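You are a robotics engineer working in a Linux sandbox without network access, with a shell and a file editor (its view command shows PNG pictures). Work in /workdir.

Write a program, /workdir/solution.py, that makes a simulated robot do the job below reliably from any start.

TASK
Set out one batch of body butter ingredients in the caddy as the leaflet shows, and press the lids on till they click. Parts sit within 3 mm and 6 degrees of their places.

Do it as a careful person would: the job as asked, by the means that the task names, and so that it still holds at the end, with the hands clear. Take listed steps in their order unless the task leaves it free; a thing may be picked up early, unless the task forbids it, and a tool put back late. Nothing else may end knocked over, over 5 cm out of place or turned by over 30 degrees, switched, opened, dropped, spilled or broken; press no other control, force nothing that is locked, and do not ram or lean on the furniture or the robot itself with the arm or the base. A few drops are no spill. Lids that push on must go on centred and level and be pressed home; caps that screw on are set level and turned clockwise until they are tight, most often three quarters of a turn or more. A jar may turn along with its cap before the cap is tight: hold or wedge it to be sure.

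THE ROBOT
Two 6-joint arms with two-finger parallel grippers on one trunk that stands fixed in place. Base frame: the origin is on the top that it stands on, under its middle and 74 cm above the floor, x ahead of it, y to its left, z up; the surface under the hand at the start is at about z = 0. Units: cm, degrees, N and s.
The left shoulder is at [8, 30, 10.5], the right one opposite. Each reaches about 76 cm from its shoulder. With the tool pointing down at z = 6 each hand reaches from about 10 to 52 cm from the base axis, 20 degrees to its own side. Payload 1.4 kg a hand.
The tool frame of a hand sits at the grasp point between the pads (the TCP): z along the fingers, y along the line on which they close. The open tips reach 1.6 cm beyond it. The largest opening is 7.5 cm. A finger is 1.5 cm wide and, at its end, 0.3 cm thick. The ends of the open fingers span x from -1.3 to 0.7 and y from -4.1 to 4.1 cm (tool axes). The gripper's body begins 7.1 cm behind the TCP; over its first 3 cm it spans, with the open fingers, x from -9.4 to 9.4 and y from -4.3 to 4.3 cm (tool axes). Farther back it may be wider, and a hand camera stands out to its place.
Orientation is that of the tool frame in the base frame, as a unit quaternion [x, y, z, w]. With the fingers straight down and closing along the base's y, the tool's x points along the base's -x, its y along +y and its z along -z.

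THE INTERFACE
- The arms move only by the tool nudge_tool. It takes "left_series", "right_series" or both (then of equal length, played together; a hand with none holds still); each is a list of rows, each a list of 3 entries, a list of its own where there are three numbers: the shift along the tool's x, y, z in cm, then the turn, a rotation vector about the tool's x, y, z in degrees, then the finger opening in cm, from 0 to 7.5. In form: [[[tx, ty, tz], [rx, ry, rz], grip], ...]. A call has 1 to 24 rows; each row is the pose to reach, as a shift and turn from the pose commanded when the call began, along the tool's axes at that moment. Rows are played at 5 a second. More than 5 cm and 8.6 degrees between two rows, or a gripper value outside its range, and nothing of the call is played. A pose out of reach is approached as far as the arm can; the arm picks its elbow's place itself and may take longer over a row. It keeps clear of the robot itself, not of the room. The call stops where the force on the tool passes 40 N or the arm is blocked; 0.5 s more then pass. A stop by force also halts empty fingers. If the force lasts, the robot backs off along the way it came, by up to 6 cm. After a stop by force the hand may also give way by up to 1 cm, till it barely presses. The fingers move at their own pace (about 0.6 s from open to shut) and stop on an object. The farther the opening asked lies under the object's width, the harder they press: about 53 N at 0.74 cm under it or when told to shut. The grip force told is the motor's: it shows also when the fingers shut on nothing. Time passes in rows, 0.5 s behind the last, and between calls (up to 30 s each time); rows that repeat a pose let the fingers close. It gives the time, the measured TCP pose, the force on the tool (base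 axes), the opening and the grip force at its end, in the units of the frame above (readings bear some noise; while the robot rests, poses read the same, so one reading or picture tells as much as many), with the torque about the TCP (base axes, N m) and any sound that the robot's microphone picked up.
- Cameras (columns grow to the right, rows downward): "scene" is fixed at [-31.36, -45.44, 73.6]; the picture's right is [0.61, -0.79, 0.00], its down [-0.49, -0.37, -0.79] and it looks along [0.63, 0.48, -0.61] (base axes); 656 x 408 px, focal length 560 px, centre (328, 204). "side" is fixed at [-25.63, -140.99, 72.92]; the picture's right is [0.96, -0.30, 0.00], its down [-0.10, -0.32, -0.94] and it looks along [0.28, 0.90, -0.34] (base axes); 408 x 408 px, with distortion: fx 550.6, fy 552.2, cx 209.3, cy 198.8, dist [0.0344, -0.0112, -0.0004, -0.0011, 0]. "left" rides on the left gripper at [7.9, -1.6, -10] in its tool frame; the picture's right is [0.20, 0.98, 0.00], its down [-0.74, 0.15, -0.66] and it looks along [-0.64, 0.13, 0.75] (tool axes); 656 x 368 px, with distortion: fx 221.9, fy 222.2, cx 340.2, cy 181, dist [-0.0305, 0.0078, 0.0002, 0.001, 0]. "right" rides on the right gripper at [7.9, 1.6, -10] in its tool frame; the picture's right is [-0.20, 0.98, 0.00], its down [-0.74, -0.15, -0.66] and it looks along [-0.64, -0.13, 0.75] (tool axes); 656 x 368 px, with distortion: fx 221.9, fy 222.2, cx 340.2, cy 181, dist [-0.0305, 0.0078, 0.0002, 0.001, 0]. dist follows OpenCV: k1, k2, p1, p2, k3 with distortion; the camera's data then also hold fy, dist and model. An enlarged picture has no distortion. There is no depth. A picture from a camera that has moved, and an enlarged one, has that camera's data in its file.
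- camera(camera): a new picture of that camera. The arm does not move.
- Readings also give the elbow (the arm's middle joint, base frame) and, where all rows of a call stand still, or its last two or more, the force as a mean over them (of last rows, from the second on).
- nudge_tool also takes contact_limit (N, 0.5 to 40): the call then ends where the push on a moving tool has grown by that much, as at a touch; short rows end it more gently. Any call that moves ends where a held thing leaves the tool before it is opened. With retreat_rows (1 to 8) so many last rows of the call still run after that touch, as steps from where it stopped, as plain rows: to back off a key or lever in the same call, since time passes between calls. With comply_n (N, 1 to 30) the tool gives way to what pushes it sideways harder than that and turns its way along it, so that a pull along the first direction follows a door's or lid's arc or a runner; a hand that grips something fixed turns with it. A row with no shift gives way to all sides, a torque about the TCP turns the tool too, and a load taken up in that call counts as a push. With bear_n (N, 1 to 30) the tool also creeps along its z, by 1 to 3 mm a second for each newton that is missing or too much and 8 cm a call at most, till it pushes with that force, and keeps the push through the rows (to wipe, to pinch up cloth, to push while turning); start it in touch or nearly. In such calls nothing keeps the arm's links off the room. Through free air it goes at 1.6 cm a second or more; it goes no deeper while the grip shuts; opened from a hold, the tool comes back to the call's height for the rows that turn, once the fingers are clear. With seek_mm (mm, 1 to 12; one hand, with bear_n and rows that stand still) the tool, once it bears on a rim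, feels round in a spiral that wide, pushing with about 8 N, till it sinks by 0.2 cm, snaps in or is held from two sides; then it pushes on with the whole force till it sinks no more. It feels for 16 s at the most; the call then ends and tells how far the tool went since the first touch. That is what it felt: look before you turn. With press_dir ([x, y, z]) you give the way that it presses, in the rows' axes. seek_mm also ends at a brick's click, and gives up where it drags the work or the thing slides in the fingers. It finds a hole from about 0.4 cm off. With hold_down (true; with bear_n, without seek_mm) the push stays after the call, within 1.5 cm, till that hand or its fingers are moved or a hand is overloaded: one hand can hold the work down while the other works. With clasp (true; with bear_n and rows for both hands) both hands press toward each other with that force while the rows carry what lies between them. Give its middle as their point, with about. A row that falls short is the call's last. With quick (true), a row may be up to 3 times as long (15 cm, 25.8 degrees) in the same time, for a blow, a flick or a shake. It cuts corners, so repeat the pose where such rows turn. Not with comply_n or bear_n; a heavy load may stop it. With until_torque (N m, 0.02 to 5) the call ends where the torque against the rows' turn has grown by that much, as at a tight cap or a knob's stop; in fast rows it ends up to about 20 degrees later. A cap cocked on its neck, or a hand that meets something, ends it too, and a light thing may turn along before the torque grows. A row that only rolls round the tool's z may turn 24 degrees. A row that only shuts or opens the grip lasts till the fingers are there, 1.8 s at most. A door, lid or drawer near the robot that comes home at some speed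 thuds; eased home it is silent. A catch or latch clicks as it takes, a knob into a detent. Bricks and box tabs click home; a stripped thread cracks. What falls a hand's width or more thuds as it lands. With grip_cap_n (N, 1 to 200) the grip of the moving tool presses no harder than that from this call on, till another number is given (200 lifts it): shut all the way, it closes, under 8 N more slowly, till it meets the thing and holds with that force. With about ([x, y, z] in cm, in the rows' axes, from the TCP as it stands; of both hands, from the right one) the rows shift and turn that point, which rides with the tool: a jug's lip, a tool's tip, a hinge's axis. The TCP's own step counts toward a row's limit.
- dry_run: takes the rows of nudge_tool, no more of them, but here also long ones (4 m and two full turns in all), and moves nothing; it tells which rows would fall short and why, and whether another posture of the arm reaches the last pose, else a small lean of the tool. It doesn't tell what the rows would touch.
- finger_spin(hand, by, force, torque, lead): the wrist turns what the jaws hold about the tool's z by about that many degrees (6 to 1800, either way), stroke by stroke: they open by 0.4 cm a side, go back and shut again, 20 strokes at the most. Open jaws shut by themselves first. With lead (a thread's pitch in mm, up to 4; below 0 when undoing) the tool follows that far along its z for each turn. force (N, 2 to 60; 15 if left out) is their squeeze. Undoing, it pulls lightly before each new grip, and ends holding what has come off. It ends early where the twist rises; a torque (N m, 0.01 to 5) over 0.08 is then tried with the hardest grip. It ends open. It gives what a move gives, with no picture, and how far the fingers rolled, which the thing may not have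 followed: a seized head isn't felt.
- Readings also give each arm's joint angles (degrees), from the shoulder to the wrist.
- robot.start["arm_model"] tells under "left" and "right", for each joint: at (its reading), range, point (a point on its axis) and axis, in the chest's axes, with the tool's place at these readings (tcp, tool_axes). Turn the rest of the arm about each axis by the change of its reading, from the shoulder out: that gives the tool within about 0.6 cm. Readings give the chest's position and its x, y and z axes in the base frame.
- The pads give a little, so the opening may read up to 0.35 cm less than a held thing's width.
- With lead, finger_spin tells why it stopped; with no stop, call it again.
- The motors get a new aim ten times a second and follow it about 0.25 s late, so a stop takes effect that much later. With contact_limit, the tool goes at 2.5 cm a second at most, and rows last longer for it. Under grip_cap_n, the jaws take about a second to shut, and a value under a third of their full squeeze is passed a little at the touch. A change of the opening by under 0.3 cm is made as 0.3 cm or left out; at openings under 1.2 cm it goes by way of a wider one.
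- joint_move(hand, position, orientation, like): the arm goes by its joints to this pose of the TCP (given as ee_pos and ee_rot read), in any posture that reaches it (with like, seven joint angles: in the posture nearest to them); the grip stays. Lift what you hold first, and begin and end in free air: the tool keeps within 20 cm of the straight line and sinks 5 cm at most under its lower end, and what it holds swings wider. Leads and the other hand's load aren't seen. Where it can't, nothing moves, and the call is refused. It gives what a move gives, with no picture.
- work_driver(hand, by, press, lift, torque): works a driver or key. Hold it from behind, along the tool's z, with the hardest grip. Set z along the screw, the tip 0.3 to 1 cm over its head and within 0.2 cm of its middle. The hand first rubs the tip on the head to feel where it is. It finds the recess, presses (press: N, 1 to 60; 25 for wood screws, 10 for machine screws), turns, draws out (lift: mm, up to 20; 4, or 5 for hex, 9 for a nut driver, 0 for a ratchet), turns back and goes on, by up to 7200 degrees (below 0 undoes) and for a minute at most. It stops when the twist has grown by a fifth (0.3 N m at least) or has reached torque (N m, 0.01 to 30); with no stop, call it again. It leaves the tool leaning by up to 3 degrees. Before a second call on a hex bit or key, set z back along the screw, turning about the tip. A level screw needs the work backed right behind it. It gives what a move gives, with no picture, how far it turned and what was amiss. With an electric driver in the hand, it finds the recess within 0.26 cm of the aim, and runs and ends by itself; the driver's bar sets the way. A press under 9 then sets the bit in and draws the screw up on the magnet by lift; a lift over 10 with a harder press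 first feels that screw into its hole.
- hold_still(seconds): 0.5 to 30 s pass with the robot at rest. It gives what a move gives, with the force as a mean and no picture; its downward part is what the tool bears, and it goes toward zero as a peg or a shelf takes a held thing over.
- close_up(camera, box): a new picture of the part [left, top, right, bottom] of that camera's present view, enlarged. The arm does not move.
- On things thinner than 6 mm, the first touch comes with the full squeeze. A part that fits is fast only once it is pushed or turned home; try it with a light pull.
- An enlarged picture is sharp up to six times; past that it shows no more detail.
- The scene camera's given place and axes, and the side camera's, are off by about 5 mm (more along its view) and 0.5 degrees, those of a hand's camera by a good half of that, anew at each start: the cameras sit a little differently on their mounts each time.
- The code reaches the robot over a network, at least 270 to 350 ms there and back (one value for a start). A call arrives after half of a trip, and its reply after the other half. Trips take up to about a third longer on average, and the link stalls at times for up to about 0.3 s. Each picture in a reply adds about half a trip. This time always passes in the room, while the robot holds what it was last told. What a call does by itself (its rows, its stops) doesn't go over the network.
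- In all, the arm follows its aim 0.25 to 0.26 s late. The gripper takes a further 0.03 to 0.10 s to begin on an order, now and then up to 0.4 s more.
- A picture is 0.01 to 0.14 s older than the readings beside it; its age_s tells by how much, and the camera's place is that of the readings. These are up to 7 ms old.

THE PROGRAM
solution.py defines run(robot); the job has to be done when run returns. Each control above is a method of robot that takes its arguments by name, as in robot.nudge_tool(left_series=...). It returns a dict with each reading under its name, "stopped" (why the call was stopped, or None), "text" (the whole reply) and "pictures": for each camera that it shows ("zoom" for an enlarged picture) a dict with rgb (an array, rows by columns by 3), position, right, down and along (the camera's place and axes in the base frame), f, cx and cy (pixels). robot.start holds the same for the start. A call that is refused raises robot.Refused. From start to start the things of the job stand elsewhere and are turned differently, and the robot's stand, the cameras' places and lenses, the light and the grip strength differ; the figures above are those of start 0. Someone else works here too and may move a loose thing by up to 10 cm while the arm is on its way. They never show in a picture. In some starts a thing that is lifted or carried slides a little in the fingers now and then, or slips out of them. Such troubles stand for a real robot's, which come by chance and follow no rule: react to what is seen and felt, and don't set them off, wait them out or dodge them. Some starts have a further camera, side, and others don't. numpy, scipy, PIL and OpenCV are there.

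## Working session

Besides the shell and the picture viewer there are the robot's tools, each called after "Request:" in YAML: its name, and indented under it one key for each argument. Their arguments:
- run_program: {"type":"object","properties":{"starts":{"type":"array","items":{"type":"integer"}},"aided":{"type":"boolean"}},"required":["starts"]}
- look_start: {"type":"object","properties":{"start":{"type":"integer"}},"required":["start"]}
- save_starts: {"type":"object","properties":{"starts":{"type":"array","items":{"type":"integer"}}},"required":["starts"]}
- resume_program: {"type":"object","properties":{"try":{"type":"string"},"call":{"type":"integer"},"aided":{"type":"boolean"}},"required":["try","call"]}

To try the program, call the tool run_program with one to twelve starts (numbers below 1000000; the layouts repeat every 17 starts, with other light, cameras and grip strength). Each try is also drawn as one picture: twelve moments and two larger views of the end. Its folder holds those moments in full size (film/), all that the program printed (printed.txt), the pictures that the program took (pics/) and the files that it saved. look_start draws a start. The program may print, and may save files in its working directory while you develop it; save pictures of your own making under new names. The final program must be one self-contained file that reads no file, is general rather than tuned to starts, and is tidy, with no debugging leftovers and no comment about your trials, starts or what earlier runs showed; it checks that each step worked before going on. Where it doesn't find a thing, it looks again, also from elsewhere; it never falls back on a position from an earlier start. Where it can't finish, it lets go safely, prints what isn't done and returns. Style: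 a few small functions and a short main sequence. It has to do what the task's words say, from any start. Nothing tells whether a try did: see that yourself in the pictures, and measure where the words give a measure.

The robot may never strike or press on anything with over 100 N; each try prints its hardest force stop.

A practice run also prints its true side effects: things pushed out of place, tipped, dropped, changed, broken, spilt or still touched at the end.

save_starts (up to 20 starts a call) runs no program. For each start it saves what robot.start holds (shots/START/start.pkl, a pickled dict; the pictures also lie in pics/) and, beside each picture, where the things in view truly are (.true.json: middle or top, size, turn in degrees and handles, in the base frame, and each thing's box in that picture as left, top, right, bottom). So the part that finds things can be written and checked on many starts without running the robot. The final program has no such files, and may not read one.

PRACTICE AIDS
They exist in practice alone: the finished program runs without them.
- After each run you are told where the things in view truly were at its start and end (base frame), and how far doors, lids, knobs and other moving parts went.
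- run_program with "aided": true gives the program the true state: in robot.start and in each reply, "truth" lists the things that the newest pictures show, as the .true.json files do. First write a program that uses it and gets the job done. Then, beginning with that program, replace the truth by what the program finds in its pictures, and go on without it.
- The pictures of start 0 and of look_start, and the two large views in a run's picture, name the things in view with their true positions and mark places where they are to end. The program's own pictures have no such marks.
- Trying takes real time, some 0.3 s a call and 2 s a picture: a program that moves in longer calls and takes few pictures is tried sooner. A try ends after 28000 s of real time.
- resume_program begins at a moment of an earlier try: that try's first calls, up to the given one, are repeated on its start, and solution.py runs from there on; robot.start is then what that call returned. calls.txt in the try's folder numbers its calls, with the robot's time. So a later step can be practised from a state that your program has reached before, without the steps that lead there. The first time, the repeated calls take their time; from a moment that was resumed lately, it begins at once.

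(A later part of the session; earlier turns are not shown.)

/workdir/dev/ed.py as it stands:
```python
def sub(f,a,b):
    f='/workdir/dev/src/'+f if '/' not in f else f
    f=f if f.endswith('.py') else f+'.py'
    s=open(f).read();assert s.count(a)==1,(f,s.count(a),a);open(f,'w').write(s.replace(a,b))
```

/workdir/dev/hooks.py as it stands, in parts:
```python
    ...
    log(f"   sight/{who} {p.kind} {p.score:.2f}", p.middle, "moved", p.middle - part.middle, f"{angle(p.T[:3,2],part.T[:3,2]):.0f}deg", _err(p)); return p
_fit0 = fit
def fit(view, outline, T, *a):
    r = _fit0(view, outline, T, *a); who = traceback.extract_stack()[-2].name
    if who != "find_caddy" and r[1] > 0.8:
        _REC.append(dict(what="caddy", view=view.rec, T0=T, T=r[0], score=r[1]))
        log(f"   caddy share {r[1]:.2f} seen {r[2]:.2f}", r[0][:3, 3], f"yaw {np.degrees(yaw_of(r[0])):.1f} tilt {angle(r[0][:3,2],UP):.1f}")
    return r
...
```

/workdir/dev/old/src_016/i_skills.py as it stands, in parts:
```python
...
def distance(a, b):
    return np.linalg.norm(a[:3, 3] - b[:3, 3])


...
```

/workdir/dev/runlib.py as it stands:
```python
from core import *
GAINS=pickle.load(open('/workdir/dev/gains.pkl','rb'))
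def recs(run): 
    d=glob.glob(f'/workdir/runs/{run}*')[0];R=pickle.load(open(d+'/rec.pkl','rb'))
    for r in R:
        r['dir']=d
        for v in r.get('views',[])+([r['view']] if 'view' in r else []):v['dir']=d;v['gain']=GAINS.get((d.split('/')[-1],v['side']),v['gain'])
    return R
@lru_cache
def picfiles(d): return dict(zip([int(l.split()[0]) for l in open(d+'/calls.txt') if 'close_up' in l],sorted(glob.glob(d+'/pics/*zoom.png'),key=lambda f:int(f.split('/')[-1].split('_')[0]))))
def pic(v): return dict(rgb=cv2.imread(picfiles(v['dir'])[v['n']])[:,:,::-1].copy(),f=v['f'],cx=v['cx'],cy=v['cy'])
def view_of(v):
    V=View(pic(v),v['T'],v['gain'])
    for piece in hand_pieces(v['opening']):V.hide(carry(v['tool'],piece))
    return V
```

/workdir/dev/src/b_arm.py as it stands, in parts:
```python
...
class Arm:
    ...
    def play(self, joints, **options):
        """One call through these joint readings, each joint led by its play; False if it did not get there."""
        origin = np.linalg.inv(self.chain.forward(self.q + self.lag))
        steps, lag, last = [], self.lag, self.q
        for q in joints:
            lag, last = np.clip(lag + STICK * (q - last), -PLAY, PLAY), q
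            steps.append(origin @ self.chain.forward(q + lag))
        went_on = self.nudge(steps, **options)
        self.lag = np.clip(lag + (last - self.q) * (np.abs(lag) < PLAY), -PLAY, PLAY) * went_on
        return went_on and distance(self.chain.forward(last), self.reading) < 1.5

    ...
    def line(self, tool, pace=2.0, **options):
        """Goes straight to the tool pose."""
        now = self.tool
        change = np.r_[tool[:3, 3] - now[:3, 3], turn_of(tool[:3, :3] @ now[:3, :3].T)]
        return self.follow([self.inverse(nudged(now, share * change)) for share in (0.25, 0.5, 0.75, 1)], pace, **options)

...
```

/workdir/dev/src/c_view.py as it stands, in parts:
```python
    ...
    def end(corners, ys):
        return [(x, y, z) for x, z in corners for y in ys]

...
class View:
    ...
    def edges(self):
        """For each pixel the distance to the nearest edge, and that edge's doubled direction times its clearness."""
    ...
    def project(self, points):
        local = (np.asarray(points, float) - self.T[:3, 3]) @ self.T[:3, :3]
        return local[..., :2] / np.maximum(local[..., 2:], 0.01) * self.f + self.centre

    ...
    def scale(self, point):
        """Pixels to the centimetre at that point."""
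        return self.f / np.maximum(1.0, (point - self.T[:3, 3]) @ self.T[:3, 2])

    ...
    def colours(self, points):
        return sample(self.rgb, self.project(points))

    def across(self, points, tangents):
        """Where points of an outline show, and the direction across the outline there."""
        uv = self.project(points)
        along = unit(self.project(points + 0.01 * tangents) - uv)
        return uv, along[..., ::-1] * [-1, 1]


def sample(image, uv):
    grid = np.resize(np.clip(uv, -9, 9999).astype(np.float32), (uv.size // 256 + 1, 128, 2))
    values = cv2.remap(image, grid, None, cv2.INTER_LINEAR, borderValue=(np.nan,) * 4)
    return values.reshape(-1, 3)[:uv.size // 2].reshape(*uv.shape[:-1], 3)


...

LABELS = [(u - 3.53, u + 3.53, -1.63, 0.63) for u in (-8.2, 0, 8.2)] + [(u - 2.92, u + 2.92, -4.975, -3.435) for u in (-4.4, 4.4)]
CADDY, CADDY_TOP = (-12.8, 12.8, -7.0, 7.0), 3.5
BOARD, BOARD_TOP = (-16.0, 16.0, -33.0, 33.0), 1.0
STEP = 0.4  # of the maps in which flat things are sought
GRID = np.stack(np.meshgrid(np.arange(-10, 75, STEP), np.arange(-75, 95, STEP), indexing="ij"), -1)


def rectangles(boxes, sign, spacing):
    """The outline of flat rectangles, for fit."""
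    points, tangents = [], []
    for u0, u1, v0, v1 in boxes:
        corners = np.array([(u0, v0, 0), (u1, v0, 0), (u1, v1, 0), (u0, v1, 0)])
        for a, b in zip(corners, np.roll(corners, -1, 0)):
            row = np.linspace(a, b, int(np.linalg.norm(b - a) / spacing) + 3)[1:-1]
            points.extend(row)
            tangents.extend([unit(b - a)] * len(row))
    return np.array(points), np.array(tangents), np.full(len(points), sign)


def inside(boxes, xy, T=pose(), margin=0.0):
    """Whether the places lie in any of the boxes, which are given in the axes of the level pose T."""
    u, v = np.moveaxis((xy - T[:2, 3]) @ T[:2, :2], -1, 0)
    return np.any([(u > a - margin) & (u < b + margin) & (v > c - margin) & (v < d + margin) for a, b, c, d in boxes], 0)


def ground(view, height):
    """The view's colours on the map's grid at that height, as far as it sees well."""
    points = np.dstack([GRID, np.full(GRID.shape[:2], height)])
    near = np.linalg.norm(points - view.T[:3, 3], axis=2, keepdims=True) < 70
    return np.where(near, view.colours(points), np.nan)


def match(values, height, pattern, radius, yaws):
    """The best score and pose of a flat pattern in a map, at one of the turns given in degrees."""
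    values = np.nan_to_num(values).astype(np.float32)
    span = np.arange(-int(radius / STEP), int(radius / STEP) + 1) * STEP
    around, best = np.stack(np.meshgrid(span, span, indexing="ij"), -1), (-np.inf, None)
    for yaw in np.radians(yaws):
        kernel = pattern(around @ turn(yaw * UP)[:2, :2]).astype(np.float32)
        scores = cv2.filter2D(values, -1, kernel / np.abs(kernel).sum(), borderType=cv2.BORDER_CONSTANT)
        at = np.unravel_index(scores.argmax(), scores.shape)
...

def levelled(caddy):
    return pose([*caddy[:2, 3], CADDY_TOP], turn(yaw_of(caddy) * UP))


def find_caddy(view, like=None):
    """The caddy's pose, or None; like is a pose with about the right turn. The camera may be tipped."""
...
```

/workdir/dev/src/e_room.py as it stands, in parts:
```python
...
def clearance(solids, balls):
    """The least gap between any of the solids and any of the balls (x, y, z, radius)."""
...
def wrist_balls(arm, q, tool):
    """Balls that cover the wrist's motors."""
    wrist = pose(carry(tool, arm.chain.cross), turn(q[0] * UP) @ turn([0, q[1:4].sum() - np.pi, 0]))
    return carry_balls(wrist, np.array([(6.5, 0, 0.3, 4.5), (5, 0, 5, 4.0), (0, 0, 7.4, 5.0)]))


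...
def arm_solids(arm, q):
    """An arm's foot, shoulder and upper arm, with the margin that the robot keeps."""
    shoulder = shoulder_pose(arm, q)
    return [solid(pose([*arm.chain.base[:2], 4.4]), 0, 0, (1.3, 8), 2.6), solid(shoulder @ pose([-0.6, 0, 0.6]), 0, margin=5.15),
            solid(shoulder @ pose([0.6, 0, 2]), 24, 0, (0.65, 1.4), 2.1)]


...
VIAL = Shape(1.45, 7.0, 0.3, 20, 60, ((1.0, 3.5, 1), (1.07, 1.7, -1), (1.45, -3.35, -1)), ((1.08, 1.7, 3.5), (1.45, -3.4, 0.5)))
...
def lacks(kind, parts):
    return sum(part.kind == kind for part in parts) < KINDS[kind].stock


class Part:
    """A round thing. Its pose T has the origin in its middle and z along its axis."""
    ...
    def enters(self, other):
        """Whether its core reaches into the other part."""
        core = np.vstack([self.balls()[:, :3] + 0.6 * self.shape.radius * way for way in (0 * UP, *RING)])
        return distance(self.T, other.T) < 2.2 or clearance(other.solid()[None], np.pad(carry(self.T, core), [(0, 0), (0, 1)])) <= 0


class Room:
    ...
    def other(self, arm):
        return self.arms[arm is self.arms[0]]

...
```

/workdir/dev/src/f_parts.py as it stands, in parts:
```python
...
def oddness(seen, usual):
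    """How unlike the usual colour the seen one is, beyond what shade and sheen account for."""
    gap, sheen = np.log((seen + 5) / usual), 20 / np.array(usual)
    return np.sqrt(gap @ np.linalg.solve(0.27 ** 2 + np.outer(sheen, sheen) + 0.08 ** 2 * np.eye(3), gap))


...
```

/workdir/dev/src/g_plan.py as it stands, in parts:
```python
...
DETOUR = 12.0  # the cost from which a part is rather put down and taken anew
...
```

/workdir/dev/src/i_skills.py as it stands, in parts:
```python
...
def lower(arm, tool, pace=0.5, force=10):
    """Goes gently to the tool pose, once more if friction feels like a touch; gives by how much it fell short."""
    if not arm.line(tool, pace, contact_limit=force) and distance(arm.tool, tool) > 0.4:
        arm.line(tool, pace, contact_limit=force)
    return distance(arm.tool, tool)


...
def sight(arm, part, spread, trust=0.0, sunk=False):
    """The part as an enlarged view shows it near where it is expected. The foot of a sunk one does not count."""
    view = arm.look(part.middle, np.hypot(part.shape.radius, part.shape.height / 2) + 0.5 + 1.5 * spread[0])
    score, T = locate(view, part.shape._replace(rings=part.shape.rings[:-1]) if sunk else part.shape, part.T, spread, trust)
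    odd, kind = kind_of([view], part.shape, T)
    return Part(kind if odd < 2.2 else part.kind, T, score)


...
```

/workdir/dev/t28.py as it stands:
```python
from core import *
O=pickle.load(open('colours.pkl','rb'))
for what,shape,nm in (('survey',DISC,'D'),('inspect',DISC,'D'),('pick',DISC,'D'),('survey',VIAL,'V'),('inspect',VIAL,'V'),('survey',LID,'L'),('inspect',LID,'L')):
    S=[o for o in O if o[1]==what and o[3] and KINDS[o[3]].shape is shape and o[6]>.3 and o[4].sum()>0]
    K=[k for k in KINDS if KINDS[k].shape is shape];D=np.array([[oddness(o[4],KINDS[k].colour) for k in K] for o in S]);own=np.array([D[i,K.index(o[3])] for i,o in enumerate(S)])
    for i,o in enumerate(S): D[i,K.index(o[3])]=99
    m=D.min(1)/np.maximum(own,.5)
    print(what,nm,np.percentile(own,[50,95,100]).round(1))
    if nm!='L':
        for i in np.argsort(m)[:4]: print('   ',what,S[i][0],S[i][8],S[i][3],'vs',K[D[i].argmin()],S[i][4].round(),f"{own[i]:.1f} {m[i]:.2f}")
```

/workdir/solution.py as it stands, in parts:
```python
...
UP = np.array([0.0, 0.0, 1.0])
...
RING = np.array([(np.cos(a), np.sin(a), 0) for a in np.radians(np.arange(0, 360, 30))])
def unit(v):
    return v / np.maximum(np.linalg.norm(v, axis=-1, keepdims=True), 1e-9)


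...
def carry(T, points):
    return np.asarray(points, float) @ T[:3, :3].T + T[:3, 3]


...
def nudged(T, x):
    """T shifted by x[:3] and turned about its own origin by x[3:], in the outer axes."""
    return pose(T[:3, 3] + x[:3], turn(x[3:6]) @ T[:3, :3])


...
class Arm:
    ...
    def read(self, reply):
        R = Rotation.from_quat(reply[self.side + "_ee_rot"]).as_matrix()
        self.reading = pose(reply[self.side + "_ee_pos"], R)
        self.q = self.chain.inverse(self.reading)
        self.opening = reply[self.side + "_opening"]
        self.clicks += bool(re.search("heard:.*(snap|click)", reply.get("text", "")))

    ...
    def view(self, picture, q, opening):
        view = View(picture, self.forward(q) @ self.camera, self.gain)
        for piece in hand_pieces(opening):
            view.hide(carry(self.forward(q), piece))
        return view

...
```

```bash
cd /workdir/dev; python - <<'E'
from ed import sub
sub('f_parts.py','20 / np.array(usual)','25 / np.array(usual)')
sub('f_parts.py','0.27 ** 2','0.28 ** 2')
sub('i_skills.py','''    return Part(kind if odd < 2.2 else part.kind, T, score)''','''    hidden = part.shape is VIAL and odd > 1.5  # from above, a vial's cap can cover its glass
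    return Part(part.kind if hidden else kind, T, score)''')
sub('b_arm.py','self.reading) < 1.5','self.reading) < 2.5')
sub('i_skills.py','''    """Goes gently to the tool pose, once more if friction feels like a touch; gives by how much it fell short."""
    if not arm.line(tool, pace, contact_limit=force) and distance(arm.tool, tool) > 0.4:
        arm.line(tool, pace, contact_limit=force)''','''    """Goes gently to the tool pose, once more where friction held it back; gives by how much it fell short."""
    arm.line(tool, pace, contact_limit=force)
    if distance(arm.tool, tool) > pace / 5 + 0.3:
        arm.line(tool, pace, contact_limit=force)''')
E
python t28.py; cp -r src old/src_021; time python t11.py 021_start212 021_start208 019_start189 020_start206 019_start195 021_start219 2>&1 | cut -c1-420
```

```text
survey D [0.4 1.  2.3]
    survey 020_start206 131 shea butter vs beeswax [186. 172. 106.] 2.2 1.04
    survey 019_start189 157 shea butter vs beeswax [204. 213. 126.] 2.2 1.37
    survey 021_start219 2 shea butter vs beeswax [166. 149.  49.] 1.6 1.41
    survey 019_start189 2 shea butter vs beeswax [204. 220. 127.] 2.3 1.43
inspect D [0.6 1.2 1.7]
    inspect 021_start219 231 shea butter vs beeswax [197. 176.  57.] 1.6 1.52
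    inspect 019_start195 213 shea butter vs beeswax [217. 222. 123.] 1.7 1.61
    inspect 020_start190 205 shea butter vs beeswax [193. 175.  58.] 1.4 1.70
    inspect 019_start195 178 beeswax vs shea butter [217. 173.  79.] 0.8 1.75
pick D [1.1 2.1 2.9]
    pick 016_start140 194 beeswax vs cocoa butter [109.  77.  49.] 2.9 0.60
    pick 018_start174 250 beeswax vs cocoa butter [116.  83.  52.] 2.7 0.66
    pick 021_start225 124 beeswax vs cocoa butter [108.  74.  41.] 2.6 1.03
    pick 020_start192 194 shea butter vs beeswax [108.  96.  34.] 2.4 1.05
survey V [0.7 2.2 2.7]
    survey 019_start195 820 tea tree vs clove [42. 61. 44.] 1.6 2.17
    survey 019_start189 183 tea tree vs clove [49. 70. 51.] 1.5 2.29
    survey 021_start208 475 clove vs tea tree [50. 53. 45.] 1.3 2.29
    survey 016_start140 448 clove vs tea tree [54. 59. 47.] 1.2 2.36
inspect V [1.3 2.6 2.8]
    inspect 020_start203 505 tea tree vs clove [135. 136. 137.] 2.1 0.89
    inspect 020_start203 465 tea tree vs clove [83. 95. 87.] 1.7 1.17
    inspect 021_start212 596 tea tree vs clove [58. 73. 60.] 1.7 1.44
    inspect 019_start195 1063 tea tree vs clove [40. 55. 43.] 1.9 1.68
survey L [0.4 1.3 4. ]
inspect L [0.5 1.6 2.2]
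212 6s seated 0 new [] gone [] | pot 0.19 [ 42.2 -10.2   6.7] 34; pot 0.19 [39. -1.  5.] 2; coconut oil 0.19 [47.5  0.5  1.1] 31; lid 0.19 [39.8  1.8  5.6] 30
212 6s seated 1 new [] gone [] | coconut oil 0.23 [33.3  1.   5. ] 42; lid 0.23 [39.7 -7.1  5.7] 32; coconut oil 0.21 [40.6 -7.6  5.1] 32; lid 0.20 [40.5  3.8  5.3] 34
212 6s seated 4 new ['cocoa butter 0.52 [36.6 19.1  1.8] 3'] gone ['coconut oil 0.45 [36.6 19.1  1.8]'] | pot 0.24 [61.2 22.8  2.4] 93; coconut oil 0.20 [41.  -4.5  5.1] 34; coconut oil 0.19 [46.8  4.3  1.5] 33; coconut oil 0.19 [41.2  3.1  5. ] 31
212 9s seated 10 new ['cocoa butter 0.25 [33.5  0.3  4.9] 40'] gone [] | lid 0.25 [41.8 -8.2  1.9] 5; pot 0.19 [ 23.1 -48.6   2.3] 88; lid 0.18 [ 42.  -13.2   5.9] 34; lid 0.16 [64.5 24.2  2.4] 29
208 6s seated 0 new [] gone [] | pot 0.22 [50.6 52.1  2.2] 93; lid 0.22 [50.6 50.8  2.5] 94; lid 0.21 [32.4 35.5  5.8] 44; pot 0.21 [29.3 34.1  6.4] 87
208 6s seated 1 new [] gone [] | lid 0.28 [46.2 37.3  3.1] 80; coconut oil 0.26 [34.1 30.8  4.4] 45; coconut oil 0.22 [33.2 27.8  5.2] 45; lid 0.21 [40.2 34.   5.8] 35
208 9s seated 10 new [] gone [] | lid 0.23 [33.5 28.2  5. ] 37; pot 0.22 [50.2 52.1  2.4] 93; coconut oil 0.20 [34.3 39.6  4.5] 38; lid 0.20 [32.9 30.4  5.3] 40
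208 5s seated 10 new [] gone [] | coconut oil 0.23 [34.5 38.9  4.2] 39; lid 0.22 [32.8 27.8  5.6] 44; clove 0.20 [35.1 37.1  4.4] 95; clove 0.19 [31.  37.5  6.8] 21
189 7s seated 0 new [] gone [] | lid 0.24 [30.8 -6.1  5.1] 77; lid 0.20 [40.8 -2.1  5.2] 31; lid 0.20 [40.3  1.2  5.4] 34; coconut oil 0.20 [48.2 -5.7  1.7] 46
189 6s seated 2 new [] gone [] | coconut oil 0.19 [47.9  9.   1.9] 48; coconut oil 0.19 [47.5 -7.1  2.4] 43; lid 0.17 [42.  -4.5  5.6] 30; lid 0.16 [45.6 -9.5  3.4] 34
189 6s seated 2 new [] gone [] | coconut oil 0.20 [47.4  7.8  2.5] 45; coconut oil 0.20 [47.7  4.6  2.2] 45; coconut oil 0.19 [47.6 -3.3  2.3] 43; pot 0.19 [46.8 -8.1  4.2] 28
206 7s seated 0 new [] gone [] | lid 0.28 [40.6  0.1  5.3] 30; coconut oil 0.28 [40.8  1.2  5.2] 30; coconut oil 0.25 [41.1  2.9  5. ] 30; lid 0.25 [41.7  1.9  4.7] 30
206 6s seated 2 new [] gone [] | lid 0.18 [47.1 -3.1  0.7] 11; coconut oil 0.18 [48.   1.8  1.8] 43; coconut oil 0.18 [47.4  0.2  2.4] 42; coconut oil 0.18 [47.3  6.2  2.4] 43
206 5s seated 12 new [] gone [] | lid 0.19 [51.7 22.   2.6] 92; coconut oil 0.18 [47.7  6.5  2.2] 44; coconut oil 0.18 [48.2 19.1  2.4] 33; coconut oil 0.18 [47.7 -7.6  2.3] 43
195 7s seated 0 new [] gone [] | coconut oil 0.20 [47.1  0.2  1.5] 33; pot 0.20 [ 41.9 -10.1   6.8] 35; lid 0.18 [45.7 -7.4  2.9] 39; pot 0.18 [ 23.  -48.7   2.2] 90
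195 11s seated 0 new [] gone [] | coconut oil 0.22 [33.2  0.2  5.1] 40; pot 0.19 [39.2 -1.   4.9] 1; coconut oil 0.18 [ 47.  -19.    2.7] 33; lid 0.18 [  2.3 -36.7   2.5] 87
195 6s seated 6 new [] gone [] | pot 0.22 [ 61.5 -21.9   2.2] 32; lid 0.21 [46.7 -9.9  3.7] 42; lid 0.19 [50.9 20.   2.6] 80; coconut oil 0.19 [31.   4.3  5.3] 101
195 10s seated 8 new ['lid 0.44 [37.2 -3.5  5.5] 35'] gone [] | coconut oil 0.24 [31.1 -4.   4.9] 109; lid 0.23 [ 64.4 -26.9   2.3] 30; lid 0.18 [ 50.1 -22.    2.8] 89; pot 0.18 [30.2  4.9  5.8] 100
195 8s seated 10 new ['lid 0.35 [37.  -3.3  5.5] 36'] gone [] | lid 0.22 [ 64.6 -26.9   2.1] 30; lid 0.18 [  2.1 -38.5   2.4] 85; coconut oil 0.18 [ 49.7 -21.8   1.8] 81; coconut oil 0.17 [47.2  5.   1.6] 33
195 9s seated 10 new ['lid 0.43 [37.  -3.3  5.4] 34'] gone ['lid 0.24 [36.5 -3.6  5.8]'] | coconut oil 0.21 [47.1  9.5  2.9] 49; lid 0.17 [ 1.2 38.9  2.5] 84; coconut oil 0.17 [47.2 14.5  3. ] 48; lid 0.16 [46.8 -6.5  3. ] 30
195 8s seated 10 new ['lid 0.46 [37.  -3.3  5.4] 34'] gone [] | pot 0.23 [ 60.1 -26.3   3.1] 29; coconut oil 0.18 [33.3 -8.9  4.9] 42; coconut oil 0.17 [47.1  8.4  2. ] 42; lid 0.16 [46.   6.3  3. ] 42
195 9s seated 10 new ['lid 0.37 [37.  -3.3  5.5] 35'] gone [] | clove 0.17 [ 55.6 -22.2   3.8] 31; clove 0.17 [37.7  1.5  6.7] 37; clove 0.16 [37.3 -7.1  7.1] 39; pot 0.16 [ 22.8 -48.6   2.3] 90
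195 9s seated 10 new ['lid 0.40 [37.  -3.3  5.4] 36'] gone [] | lid 0.20 [46.6 -7.3  3.6] 47; lid 0.19 [ 24.5 -47.8   2.5] 42; pot 0.19 [ 23.  -48.7   2.2] 88; coconut oil 0.17 [33.3  4.5  5. ] 41
195 9s seated 10 new ['lid 0.38 [37.  -3.2  5.4] 35'] gone [] | coconut oil 0.24 [47.2 12.3  2.9] 48; coconut oil 0.22 [47.3  9.2  2.7] 48; coconut oil 0.17 [49.8 19.8  1.9] 83; clove 0.16 [56.1 20.2  3.6] 33
195 8s seated 10 new ['lid 0.43 [37.1 -3.3  5.4] 33'] gone [] | pot 0.22 [ 60.5 -22.1   2.9] 33; coconut oil 0.20 [47.  18.6  3.1] 46; lid 0.19 [33.3  0.   5.2] 39; lid 0.19 [ 50.5 -21.8   3. ] 86
195 8s seated 10 new ['lid 0.41 [37.  -3.2  5.5] 35'] gone [] | lid 0.19 [ 50.7 -21.9   2.9] 84; lid 0.18 [  1.7 -37.3   2.7] 89; lid 0.16 [ 46.2 -19.8   3.2] 31; clove 0.16 [ 59.5 -21.9   3.7] 32
195 9s seated 10 new [] gone ['lid 0.24 [36.7 -3.4  5.6]'] | coconut oil 0.25 [31.1  4.7  4.4] 71; lid 0.25 [36.8 -3.4  5.5] 71; coconut oil 0.20 [47.5 16.9  2.7] 45; coconut oil 0.19 [36.2 -3.1  5.2] 26
219 6s seated 0 new [] gone [] | lid 0.20 [46.1  1.5  1.8] 33; coconut oil 0.19 [47.  -1.5  2.4] 34; coconut oil 0.18 [33.2  0.1  5. ] 41; coconut oil 0.18 [41.2  2.   5.1] 34
219 9s seated 1 new ['lid 0.30 [ 48.5 -24.2   1.5] 11'] gone ['lid 0.29 [ 49.2 -24.5   1.3]'] | pot 0.21 [67.6 31.5  2.7] 33; lid 0.18 [33.4  2.6  5. ] 46; coconut oil 0.18 [33.6  0.1  4.8] 44; lid 0.18 [31.  13.7  5.8] 101
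219 9s seated 9 new ['lid 0.29 [ 48.  -24.3   1.4] 16'] gone ['lid 0.33 [ 48.8 -24.5   1.2]'] | pot 0.31 [60.3 29.3  3. ] 31; coconut oil 0.28 [  4.4 -46.8   1.5] 31; coconut oil 0.24 [31.2 13.   5.2] 104; coconut oil 0.23 [31.2  5.8  4.8] 102
real	8m16.554s
user	12m25.758s
sys	0m2.502s
```

```bash
cd /workdir/dev; cat build.py; python build.py final; wc /workdir/solution.py; head -30 /workdir/solution.py; python - <<'E'
import ast,collections,builtins
src=open('/workdir/solution.py').read();t=ast.parse(src)
loads=collections.Counter(n.id for n in ast.walk(t) if isinstance(n,ast.Name) and isinstance(n.ctx,ast.Load))
attrs=collections.Counter(n.attr for n in ast.walk(t) if isinstance(n,ast.Attribute) and isinstance(n.ctx,ast.Load))
for n in t.body:
    names=[]
    if isinstance(n,(ast.FunctionDef,ast.ClassDef)): names=[n.name]
    elif isinstance(n,ast.Assign): names=[x.id for tg in n.targets for x in ast.walk(tg) if isinstance(x,ast.Name)]
    elif isinstance(n,(ast.Import,ast.ImportFrom)): names=[a.asname or a.name for a in n.names]
    for x in names:
        if not loads[x]: print('unused',x)
    if isinstance(n,ast.ClassDef):
        for m in n.body:
            if isinstance(m,ast.FunctionDef) and not attrs[m.name] and not m.name.startswith('__'): print('unused method',m.name)
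for f in ast.walk(t):
    if isinstance(f,ast.FunctionDef):
        L={n.id for n in ast.walk(f) if isinstance(n,ast.Name) and isinstance(n.ctx,ast.Load)}
        S={n.id for n in ast.walk(f) if isinstance(n,ast.Name) and isinstance(n.ctx,ast.Store)}|{a.arg for a in f.args.args}
        if S-L-{'_','self'}: print(f.name,'unused locals',S-L-{'_','self'})
print(max(map(len,src.split('\n'))), sum(len(l)>140 for l in src.split('\n')))
print(sorted(((f.end_lineno-f.lineno+1,f.name) for f in ast.walk(t) if isinstance(f,ast.FunctionDef)),reverse=True)[:8])
E
```

```text
import glob,sys
s='\n\n'.join(open(f).read() for f in sorted(glob.glob('/workdir/dev/src/*.py')))
if 'final' not in sys.argv:s+=open('/workdir/dev/hooks.py').read()
open('/workdir/solution.py','w').write(s);compile(s,'s','exec');print(len(s.split('\n')),'lines')
1321 lines
 1320  8606 63992 /workdir/solution.py
import re
from collections import namedtuple
from contextlib import contextmanager, suppress
from functools import cached_property, lru_cache
from itertools import chain, product
from operator import attrgetter

import cv2
import numpy as np
from scipy.ndimage import distance_transform_edt, gaussian_filter1d
from scipy.optimize import least_squares, linear_sum_assignment
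from scipy.spatial.transform import Rotation

UP = np.array([0.0, 0.0, 1.0])
DOWN = np.diag([-1.0, 1.0, -1.0])
RING = np.array([(np.cos(a), np.sin(a), 0) for a in np.radians(np.arange(0, 360, 30))])


def unit(v):
    return v / np.maximum(np.linalg.norm(v, axis=-1, keepdims=True), 1e-9)


def turn(vector):
    return cv2.Rodrigues(np.asarray(vector, float))[0]


def turn_of(R):
    return Rotation.from_matrix(R).as_rotvec()


unused run
caddy_outline unused locals {'eye'}
145 7
[(23, 'fit'), (22, 'first_survey'), (18, 'seat'), (17, 'stance'), (17, 'rests'), (17, 'calibrate_arms'), (16, 'finish'), (15, 'press')]
```

```bash
cd /workdir/dev; grep -n "fit(\|caddy_outline\|rectangles(\|nearest_edges(\|CADDY_OUTLINE" src/*.py hooks.py; awk 'length>140{print FILENAME": "FNR": "$0}' src/*.py; cat > t31.py <<'E'
from runlib import *
out=[]
for run in ('021_start212','020_start206'):
    r=[r for r in recs(run) if r['what']=='survey'][0]
    for k in (3,4,11):
        c=find_caddy(view_of(r['views'][k]),r['caddy']);out.append(None if c is None else c[:3,3].round(4).tolist())
print(out)
E
python t31.py
```

```text
src/c_view.py:66:def nearest_edges(view, uv, normals, signs, reach):
src/c_view.py:82:def fit(view, outline, T, spread, reaches):
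src/c_view.py:94:        offsets, strength = nearest_edges(view, uv, normals, signs, reach)
src/c_view.py:114:def rectangles(boxes, sign, spacing):
src/c_view.py:162:def caddy_outline(eye):
src/c_view.py:163:    return CADDY_OUTLINE
src/c_view.py:166:CADDY_OUTLINE = rectangles(LABELS, -1, 0.5)
src/c_view.py:185:    caddy, share, seen = fit(view, caddy_outline, max(found, key=lambda f: f[0])[1], (3, 0.1), (1, 0.7, 0.5, 0.3, 0.15, 0.1))
src/i_skills.py:79:    near, *others = (fit(view, caddy_outline, guess, (0.5, 0.015), (0.8, 0.5, 0.3, 0.15, 0.1)) for guess in guesses)
hooks.py:45:def fit(view, outline, T, *a):
src/c_view.py: 7:     fingers = [[end([(-0.6, 1.6), (0.7, 1.6)], (s * h, s * (h + 0.3))), end([(-9.4, -5.5), (0.7, -6)], (s * h, s * (h + 2.5)))] for s in (-1, 1)]
src/c_view.py: 100:             step = np.linalg.solve((slopes.T * weights) @ slopes + np.diag(spread ** -2.0), slopes.T @ (weights * offsets) - x / spread ** 2)
src/e_room.py: 32:     half = np.array([(0.1, h + 1.3, 1.1, 1), (0.3, h + 1.4, -2.6, 1.2), (-3.9, h + 2.2, -1.9, 0.7), (-0.5, 5, -6, 2.3), (-7.2, 4.2, -7, 3.2)])
src/e_room.py: 169:         return min(clearance(np.array(arm_solids(self.arm, q)), hand), clearance(self.body, np.vstack([hand, wrist_balls(self.arm, q, tool)])))
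src/f_parts.py: 63:         points = [1.4 * front + z * UP for z in (-2.8, -2.3, 0.5)] if shape is VIAL else [r * RING + shape.height / 2 * UP for r in (0.5, 1.1)]
src/f_parts.py: 132:         if part.score > (least if lacks(part.kind, known) else 0.35) and not any(part.enters(other) or other.enters(part) for other in known):
src/g_plan.py: 131:     costs = np.array([[min(plan.cost, DETOUR + way[0].cost + 99 * (way[0].part.kind != goal.kind)) for plan, way, goal in row] for row in pairs])
[[35.6427, -1.0954, 3.5617], [35.6598, -0.9933, 3.7051], [35.6021, -1.0288, 3.4943], [35.4566, -0.9369, 3.4806], [35.5045, -0.8097, 3.473], [35.5239, -0.8616, 3.5304]]
```

```bash
cd /workdir/dev; python - <<'E'
from ed import sub
s=open('src/c_view.py').read()
a=s.index('def nearest_edges');b=s.index('def inside(')
new='''LABELS = [(u - 3.53, u + 3.53, -1.63, 0.63) for u in (-8.2, 0, 8.2)] + [(u - 2.92, u + 2.92, -4.975, -3.435) for u in (-4.4, 4.4)]
CADDY, CADDY_TOP = (-12.8, 12.8, -7.0, 7.0), 3.5
BOARD, BOARD_TOP = (-16.0, 16.0, -33.0, 33.0), 1.0
STEP = 0.4  # of the maps in which flat things are sought
GRID = np.stack(np.meshgrid(np.arange(-10, 75, STEP), np.arange(-75, 95, STEP), indexing="ij"), -1)


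@lru_cache
def label_outlines():
    """Points along the edges of the caddy's white labels, and the edges' directions there."""
    points, tangents = [], []
    for u0, u1, v0, v1 in LABELS:
        corners = np.array([(u0, v0, 0), (u1, v0, 0), (u1, v1, 0), (u0, v1, 0)])
        for a, b in zip(corners, np.roll(corners, -1, 0)):
            row = np.linspace(a, b, int(2 * np.linalg.norm(b - a)) + 3)[1:-1]
            points.extend(row)
            tangents.extend([unit(b - a)] * len(row))
    return np.array(points), np.array(tangents)


def nearest_edges(view, uv, normals, reach):
    """Offsets in pixels to the best edge from light to dark across each outline point, and the edges' strengths."""
    blur = max(0.7, reach / 5)
    steps, gap = np.linspace(-reach - 3 * blur, reach + 3 * blur, 49, retstep=True)
    profiles = sample(view.rgb, uv[:, None] + normals[:, None] * steps[:, None]).mean(2)
    strength = -gaussian_filter1d(profiles, 0.5 * blur / gap, axis=1, order=1, truncate=3) * blur / gap
    seen = np.isfinite(strength[:, np.abs(steps) <= reach / 2]).all(1)
    strength = np.nan_to_num(strength)
    peaks = (strength >= np.roll(strength, 1, 1)) & (strength >= np.roll(strength, -1, 1)) & (np.abs(steps) <= reach)
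    best = np.clip((np.sqrt(np.maximum(strength, 0)) * peaks * np.exp(-0.7 * (steps / reach) ** 2)).argmax(1), 1, 47)
    a, b, c = (strength[np.arange(len(uv)), best + k] for k in (-1, 0, 1))
    offsets = steps[best] + gap * np.clip((a - c) / np.minimum(2 * (a - 2 * b + c), -1e-6), -1, 1)
    return offsets, np.where(seen, b * (best > 1), np.nan)


def fit_caddy(view, T, spread, reaches):
    """Refines the caddy's pose T till the outlines of its labels lie on the picture's edges.

    spread: how far T may be off (cm and radians); reaches: how far edges are sought, round by round (cm).
    Gives the pose, the share of the visible outline that fits, and the share that is visible.
    """
    x, prior, (points, tangents) = np.zeros(6), np.diag(np.repeat(spread, 3) ** -2.0), label_outlines()
    for reach in reaches:
        now = nudged(T, x)
        uv, normals = view.across(carry(now, points), tangents @ now[:3, :3].T)
        reach = max(1.5, reach * view.scale(now[:3, 3]))
        offsets, strength = nearest_edges(view, uv, normals, reach)
        clear = np.nan_to_num(strength) ** 2 / (np.nan_to_num(strength) ** 2 + 9)
        slopes = np.array([((view.project(carry(nudged(T, x + d), points)) - uv) * normals).sum(1) for d in 1e-4 * np.eye(6)]).T / 1e-4
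        step, noise = np.zeros(6), max(0.4, reach / 6)
        for width in noise * np.array([6, 4, 2, 1.5, 1, 1]):
            weights = clear / (1 + ((offsets - slopes @ step) / width) ** 2) ** 2 / (2 * noise) ** 2
            step = np.linalg.solve((slopes.T * weights) @ slopes + prior, slopes.T @ (weights * offsets) - prior @ x)
        x = x + step
    seen = np.isfinite(strength)
    fits = clear * (np.abs(offsets - slopes @ step) < 2 * noise)
    return nudged(T, x), fits.sum() / max(1, seen.sum()), seen.mean()


'''
s=s[:a]+new+s[b:]
a=s.index('def caddy_outline');b=s.index('def levelled')
s=s[:a]+s[b:]
s=s.replace('fit(view, caddy_outline, max(','fit_caddy(view, max(')
s=s.replace('''    fingers = [[end([(-0.6, 1.6), (0.7, 1.6)], (s * h, s * (h + 0.3))), end([(-9.4, -5.5), (0.7, -6)], (s * h, s * (h + 2.5)))] for s in (-1, 1)]''',
'''    fingers = [[end([(-0.6, 1.6), (0.7, 1.6)], (s * h, s * (h + 0.3))), end([(-9.4, -5.5), (0.7, -6)], (s * h, s * (h + 2.5)))]
               for s in (-1, 1)]''')
open('src/c_view.py','w').write(s)
sub('i_skills.py','fit(view, caddy_outline, guess,','fit_caddy(view, guess,')
sub('e_room.py','(-3.9, h + 2.2, -1.9, 0.7), (-0.5, 5, -6, 2.3), (-7.2, 4.2, -7, 3.2)])','(-3.9, h + 2.2, -1.9, 0.7),\n                     (-0.5, 5, -6, 2.3), (-7.2, 4.2, -7, 3.2)])')
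sub('e_room.py','''        return min(clearance(np.array(arm_solids(self.arm, q)), hand), clearance(self.body, np.vstack([hand, wrist_balls(self.arm, q, tool)])))''',
'''        with_wrist = np.vstack([hand, wrist_balls(self.arm, q, tool)])
        return min(clearance(np.array(arm_solids(self.arm, q)), hand), clearance(self.body, with_wrist))''')
sub('f_parts.py','''        points = [1.4 * front + z * UP for z in (-2.8, -2.3, 0.5)] if shape is VIAL else [r * RING + shape.height / 2 * UP for r in (0.5, 1.1)]
        colours.extend(view.colours(carry(T, np.vstack(points))))''','''        glass, top = [1.4 * front + z * UP for z in (-2.8, -2.3, 0.5)], [r * RING + shape.height / 2 * UP for r in (0.5, 1.1)]
        colours.extend(view.colours(carry(T, np.vstack(glass if shape is VIAL else top))))''')
sub('f_parts.py','''        if part.score > (least if lacks(part.kind, known) else 0.35) and not any(part.enters(other) or other.enters(part) for other in known):
''','''        believed = part.score > (least if lacks(part.kind, known) else 0.35)
        if believed and not any(part.enters(other) or other.enters(part) for other in known):
''')
sub('g_plan.py','''    costs = np.array([[min(plan.cost, DETOUR + way[0].cost + 99 * (way[0].part.kind != goal.kind)) for plan, way, goal in row] for row in pairs])''',
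'''    costs = np.array([[min(plan.cost, DETOUR + way[0].cost + 99 * (way[0].part.kind != goal.kind)) for plan, way, goal in row]
                      for row in pairs])''')
h=open('hooks.py').read()
h=h.replace('_fit0 = fit\ndef fit(view, outline, T, *a):\n    r = _fit0(view, outline, T, *a)','_fit0 = fit_caddy\ndef fit_caddy(view, T, *a):\n    r = _fit0(view, T, *a)')
open('hooks.py','w').write(h)
b=open('build.py').read()
open('build.py','w').write('''import glob,sys
HEAD=\'\'\'"""Sets out one batch of body butter ingredients in the caddy, in the order of the leaflet.

Both hand cameras survey the bench, and the arms are calibrated against the caddy's labels. Each part is then
measured from near by, taken, guided into its place by sight and checked there; lids are pressed till they click.
After any mishap the hands are freed and the bench is surveyed anew. Units: cm, N, and radians unless told.
"""
\'\'\'
TITLES=dict(b='Moving an arm',c='Pictures, and the flat things in them',d='Calibration',e='The parts and the room',f='Finding the parts',g='Planning grips and ways',h='Surveying the bench',i='Handling one part',j='The job')
def part(f):
    k=f.split('/')[-1][0];t=open(f).read()
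    return t.replace('UP = np.array','\\n# ---- Geometry\\n\\nUP = np.array',1) if k=='a' else f'# ---- {TITLES[k]}\\n\\n'+t
s=HEAD+'\\n\\n'.join(map(part,sorted(glob.glob('/workdir/dev/src/*.py'))))
if 'final' not in sys.argv:s+=open('/workdir/dev/hooks.py').read()
open('/workdir/solution.py','w').write(s);compile(s,'s','exec');print(len(s.split('\\n')),'lines')
''')
E
python t31.py; grep -n "_fit0" hooks.py; python build.py final; head -28 ../solution.py; grep -n "#" ../solution.py; md5sum ../solution.py
```

```text
[[35.6432, -1.096, 3.5608], [35.6581, -0.9923, 3.7063], [35.6027, -1.0284, 3.4935], [35.4564, -0.9367, 3.481], [35.5045, -0.8097, 3.473], [35.5234, -0.8618, 3.5315]]
44:_fit0 = fit_caddy
46:    r = _fit0(view, T, *a); who = traceback.extract_stack()[-2].name
1345 lines
"""Sets out one batch of body butter ingredients in the caddy, in the order of the leaflet.

Both hand cameras survey the bench, and the arms are calibrated against the caddy's labels. Each part is then
measured from near by, taken, guided into its place by sight and checked there; lids are pressed till they click.
After any mishap the hands are freed and the bench is surveyed anew. Units: cm, N, and radians unless told.
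"""
import re
from collections import namedtuple
from contextlib import contextmanager, suppress
from functools import cached_property, lru_cache
from itertools import chain, product
from operator import attrgetter

import cv2
import numpy as np
from scipy.ndimage import distance_transform_edt, gaussian_filter1d
from scipy.optimize import least_squares, linear_sum_assignment
from scipy.spatial.transform import Rotation


# ---- Geometry

UP = np.array([0.0, 0.0, 1.0])
DOWN = np.diag([-1.0, 1.0, -1.0])
RING = np.array([(np.cos(a), np.sin(a), 0) for a in np.radians(np.arange(0, 360, 30))])


def unit(v):
21:# ---- Geometry
118:# ---- Moving an arm
120:PLAY = np.radians([0.21, 0.45, 0.48, 0.32, 0.3, 0.3])  # how far a joint trails its command
121:STICK = np.array([1.5, 12, 12, 6, 6, 6])  # lead taken up for each unit of motion after a reversal
242:# ---- Pictures, and the flat things in them
313:STEP = 0.4  # of the maps in which flat things are sought
436:# ---- Calibration
481:# ---- The parts and the room
538:# Heights count from a part's middle. hold: where the pads take it. Its edges show as rings (radius, height,
539:# and the way that the hiding end face looks: 1 up, -1 down, 0 for glass) and as walls (radius, from, to).
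668:# ---- Finding the parts
671:CHANCE = 0.15  # the share of an outline that meets edges where there is no such thing
704:    rareness = 1 - (doubled.conj() * np.average(doubled, (1, 2), length, keepdims=True)).real  # straight lines count less
816:# ---- Planning grips and ways
818:RISE = 4.0  # the straight way down to a grasp or a seat
819:TRAVEL = 10.0  # the height that the hand and its load keep on their way
821:RIM = 2.5  # of a seated pot, over the caddy's top
822:SHY = 1.7  # the gap to the robot itself that is surely allowed
823:DETOUR = 12.0  # the cost from which a part is rather put down and taken anew
986:# ---- Surveying the bench
988:# Joint angles of the left arm from which it sees the bench; the right arm's are mirrored.
1040:# ---- Handling one part
1096:    hidden = part.shape is VIAL and odd > 1.5  # from above, a vial's cap can cover its glass
1258:# ---- The job
53beff335017f20891491e0333048ab1  ../solution.py
```

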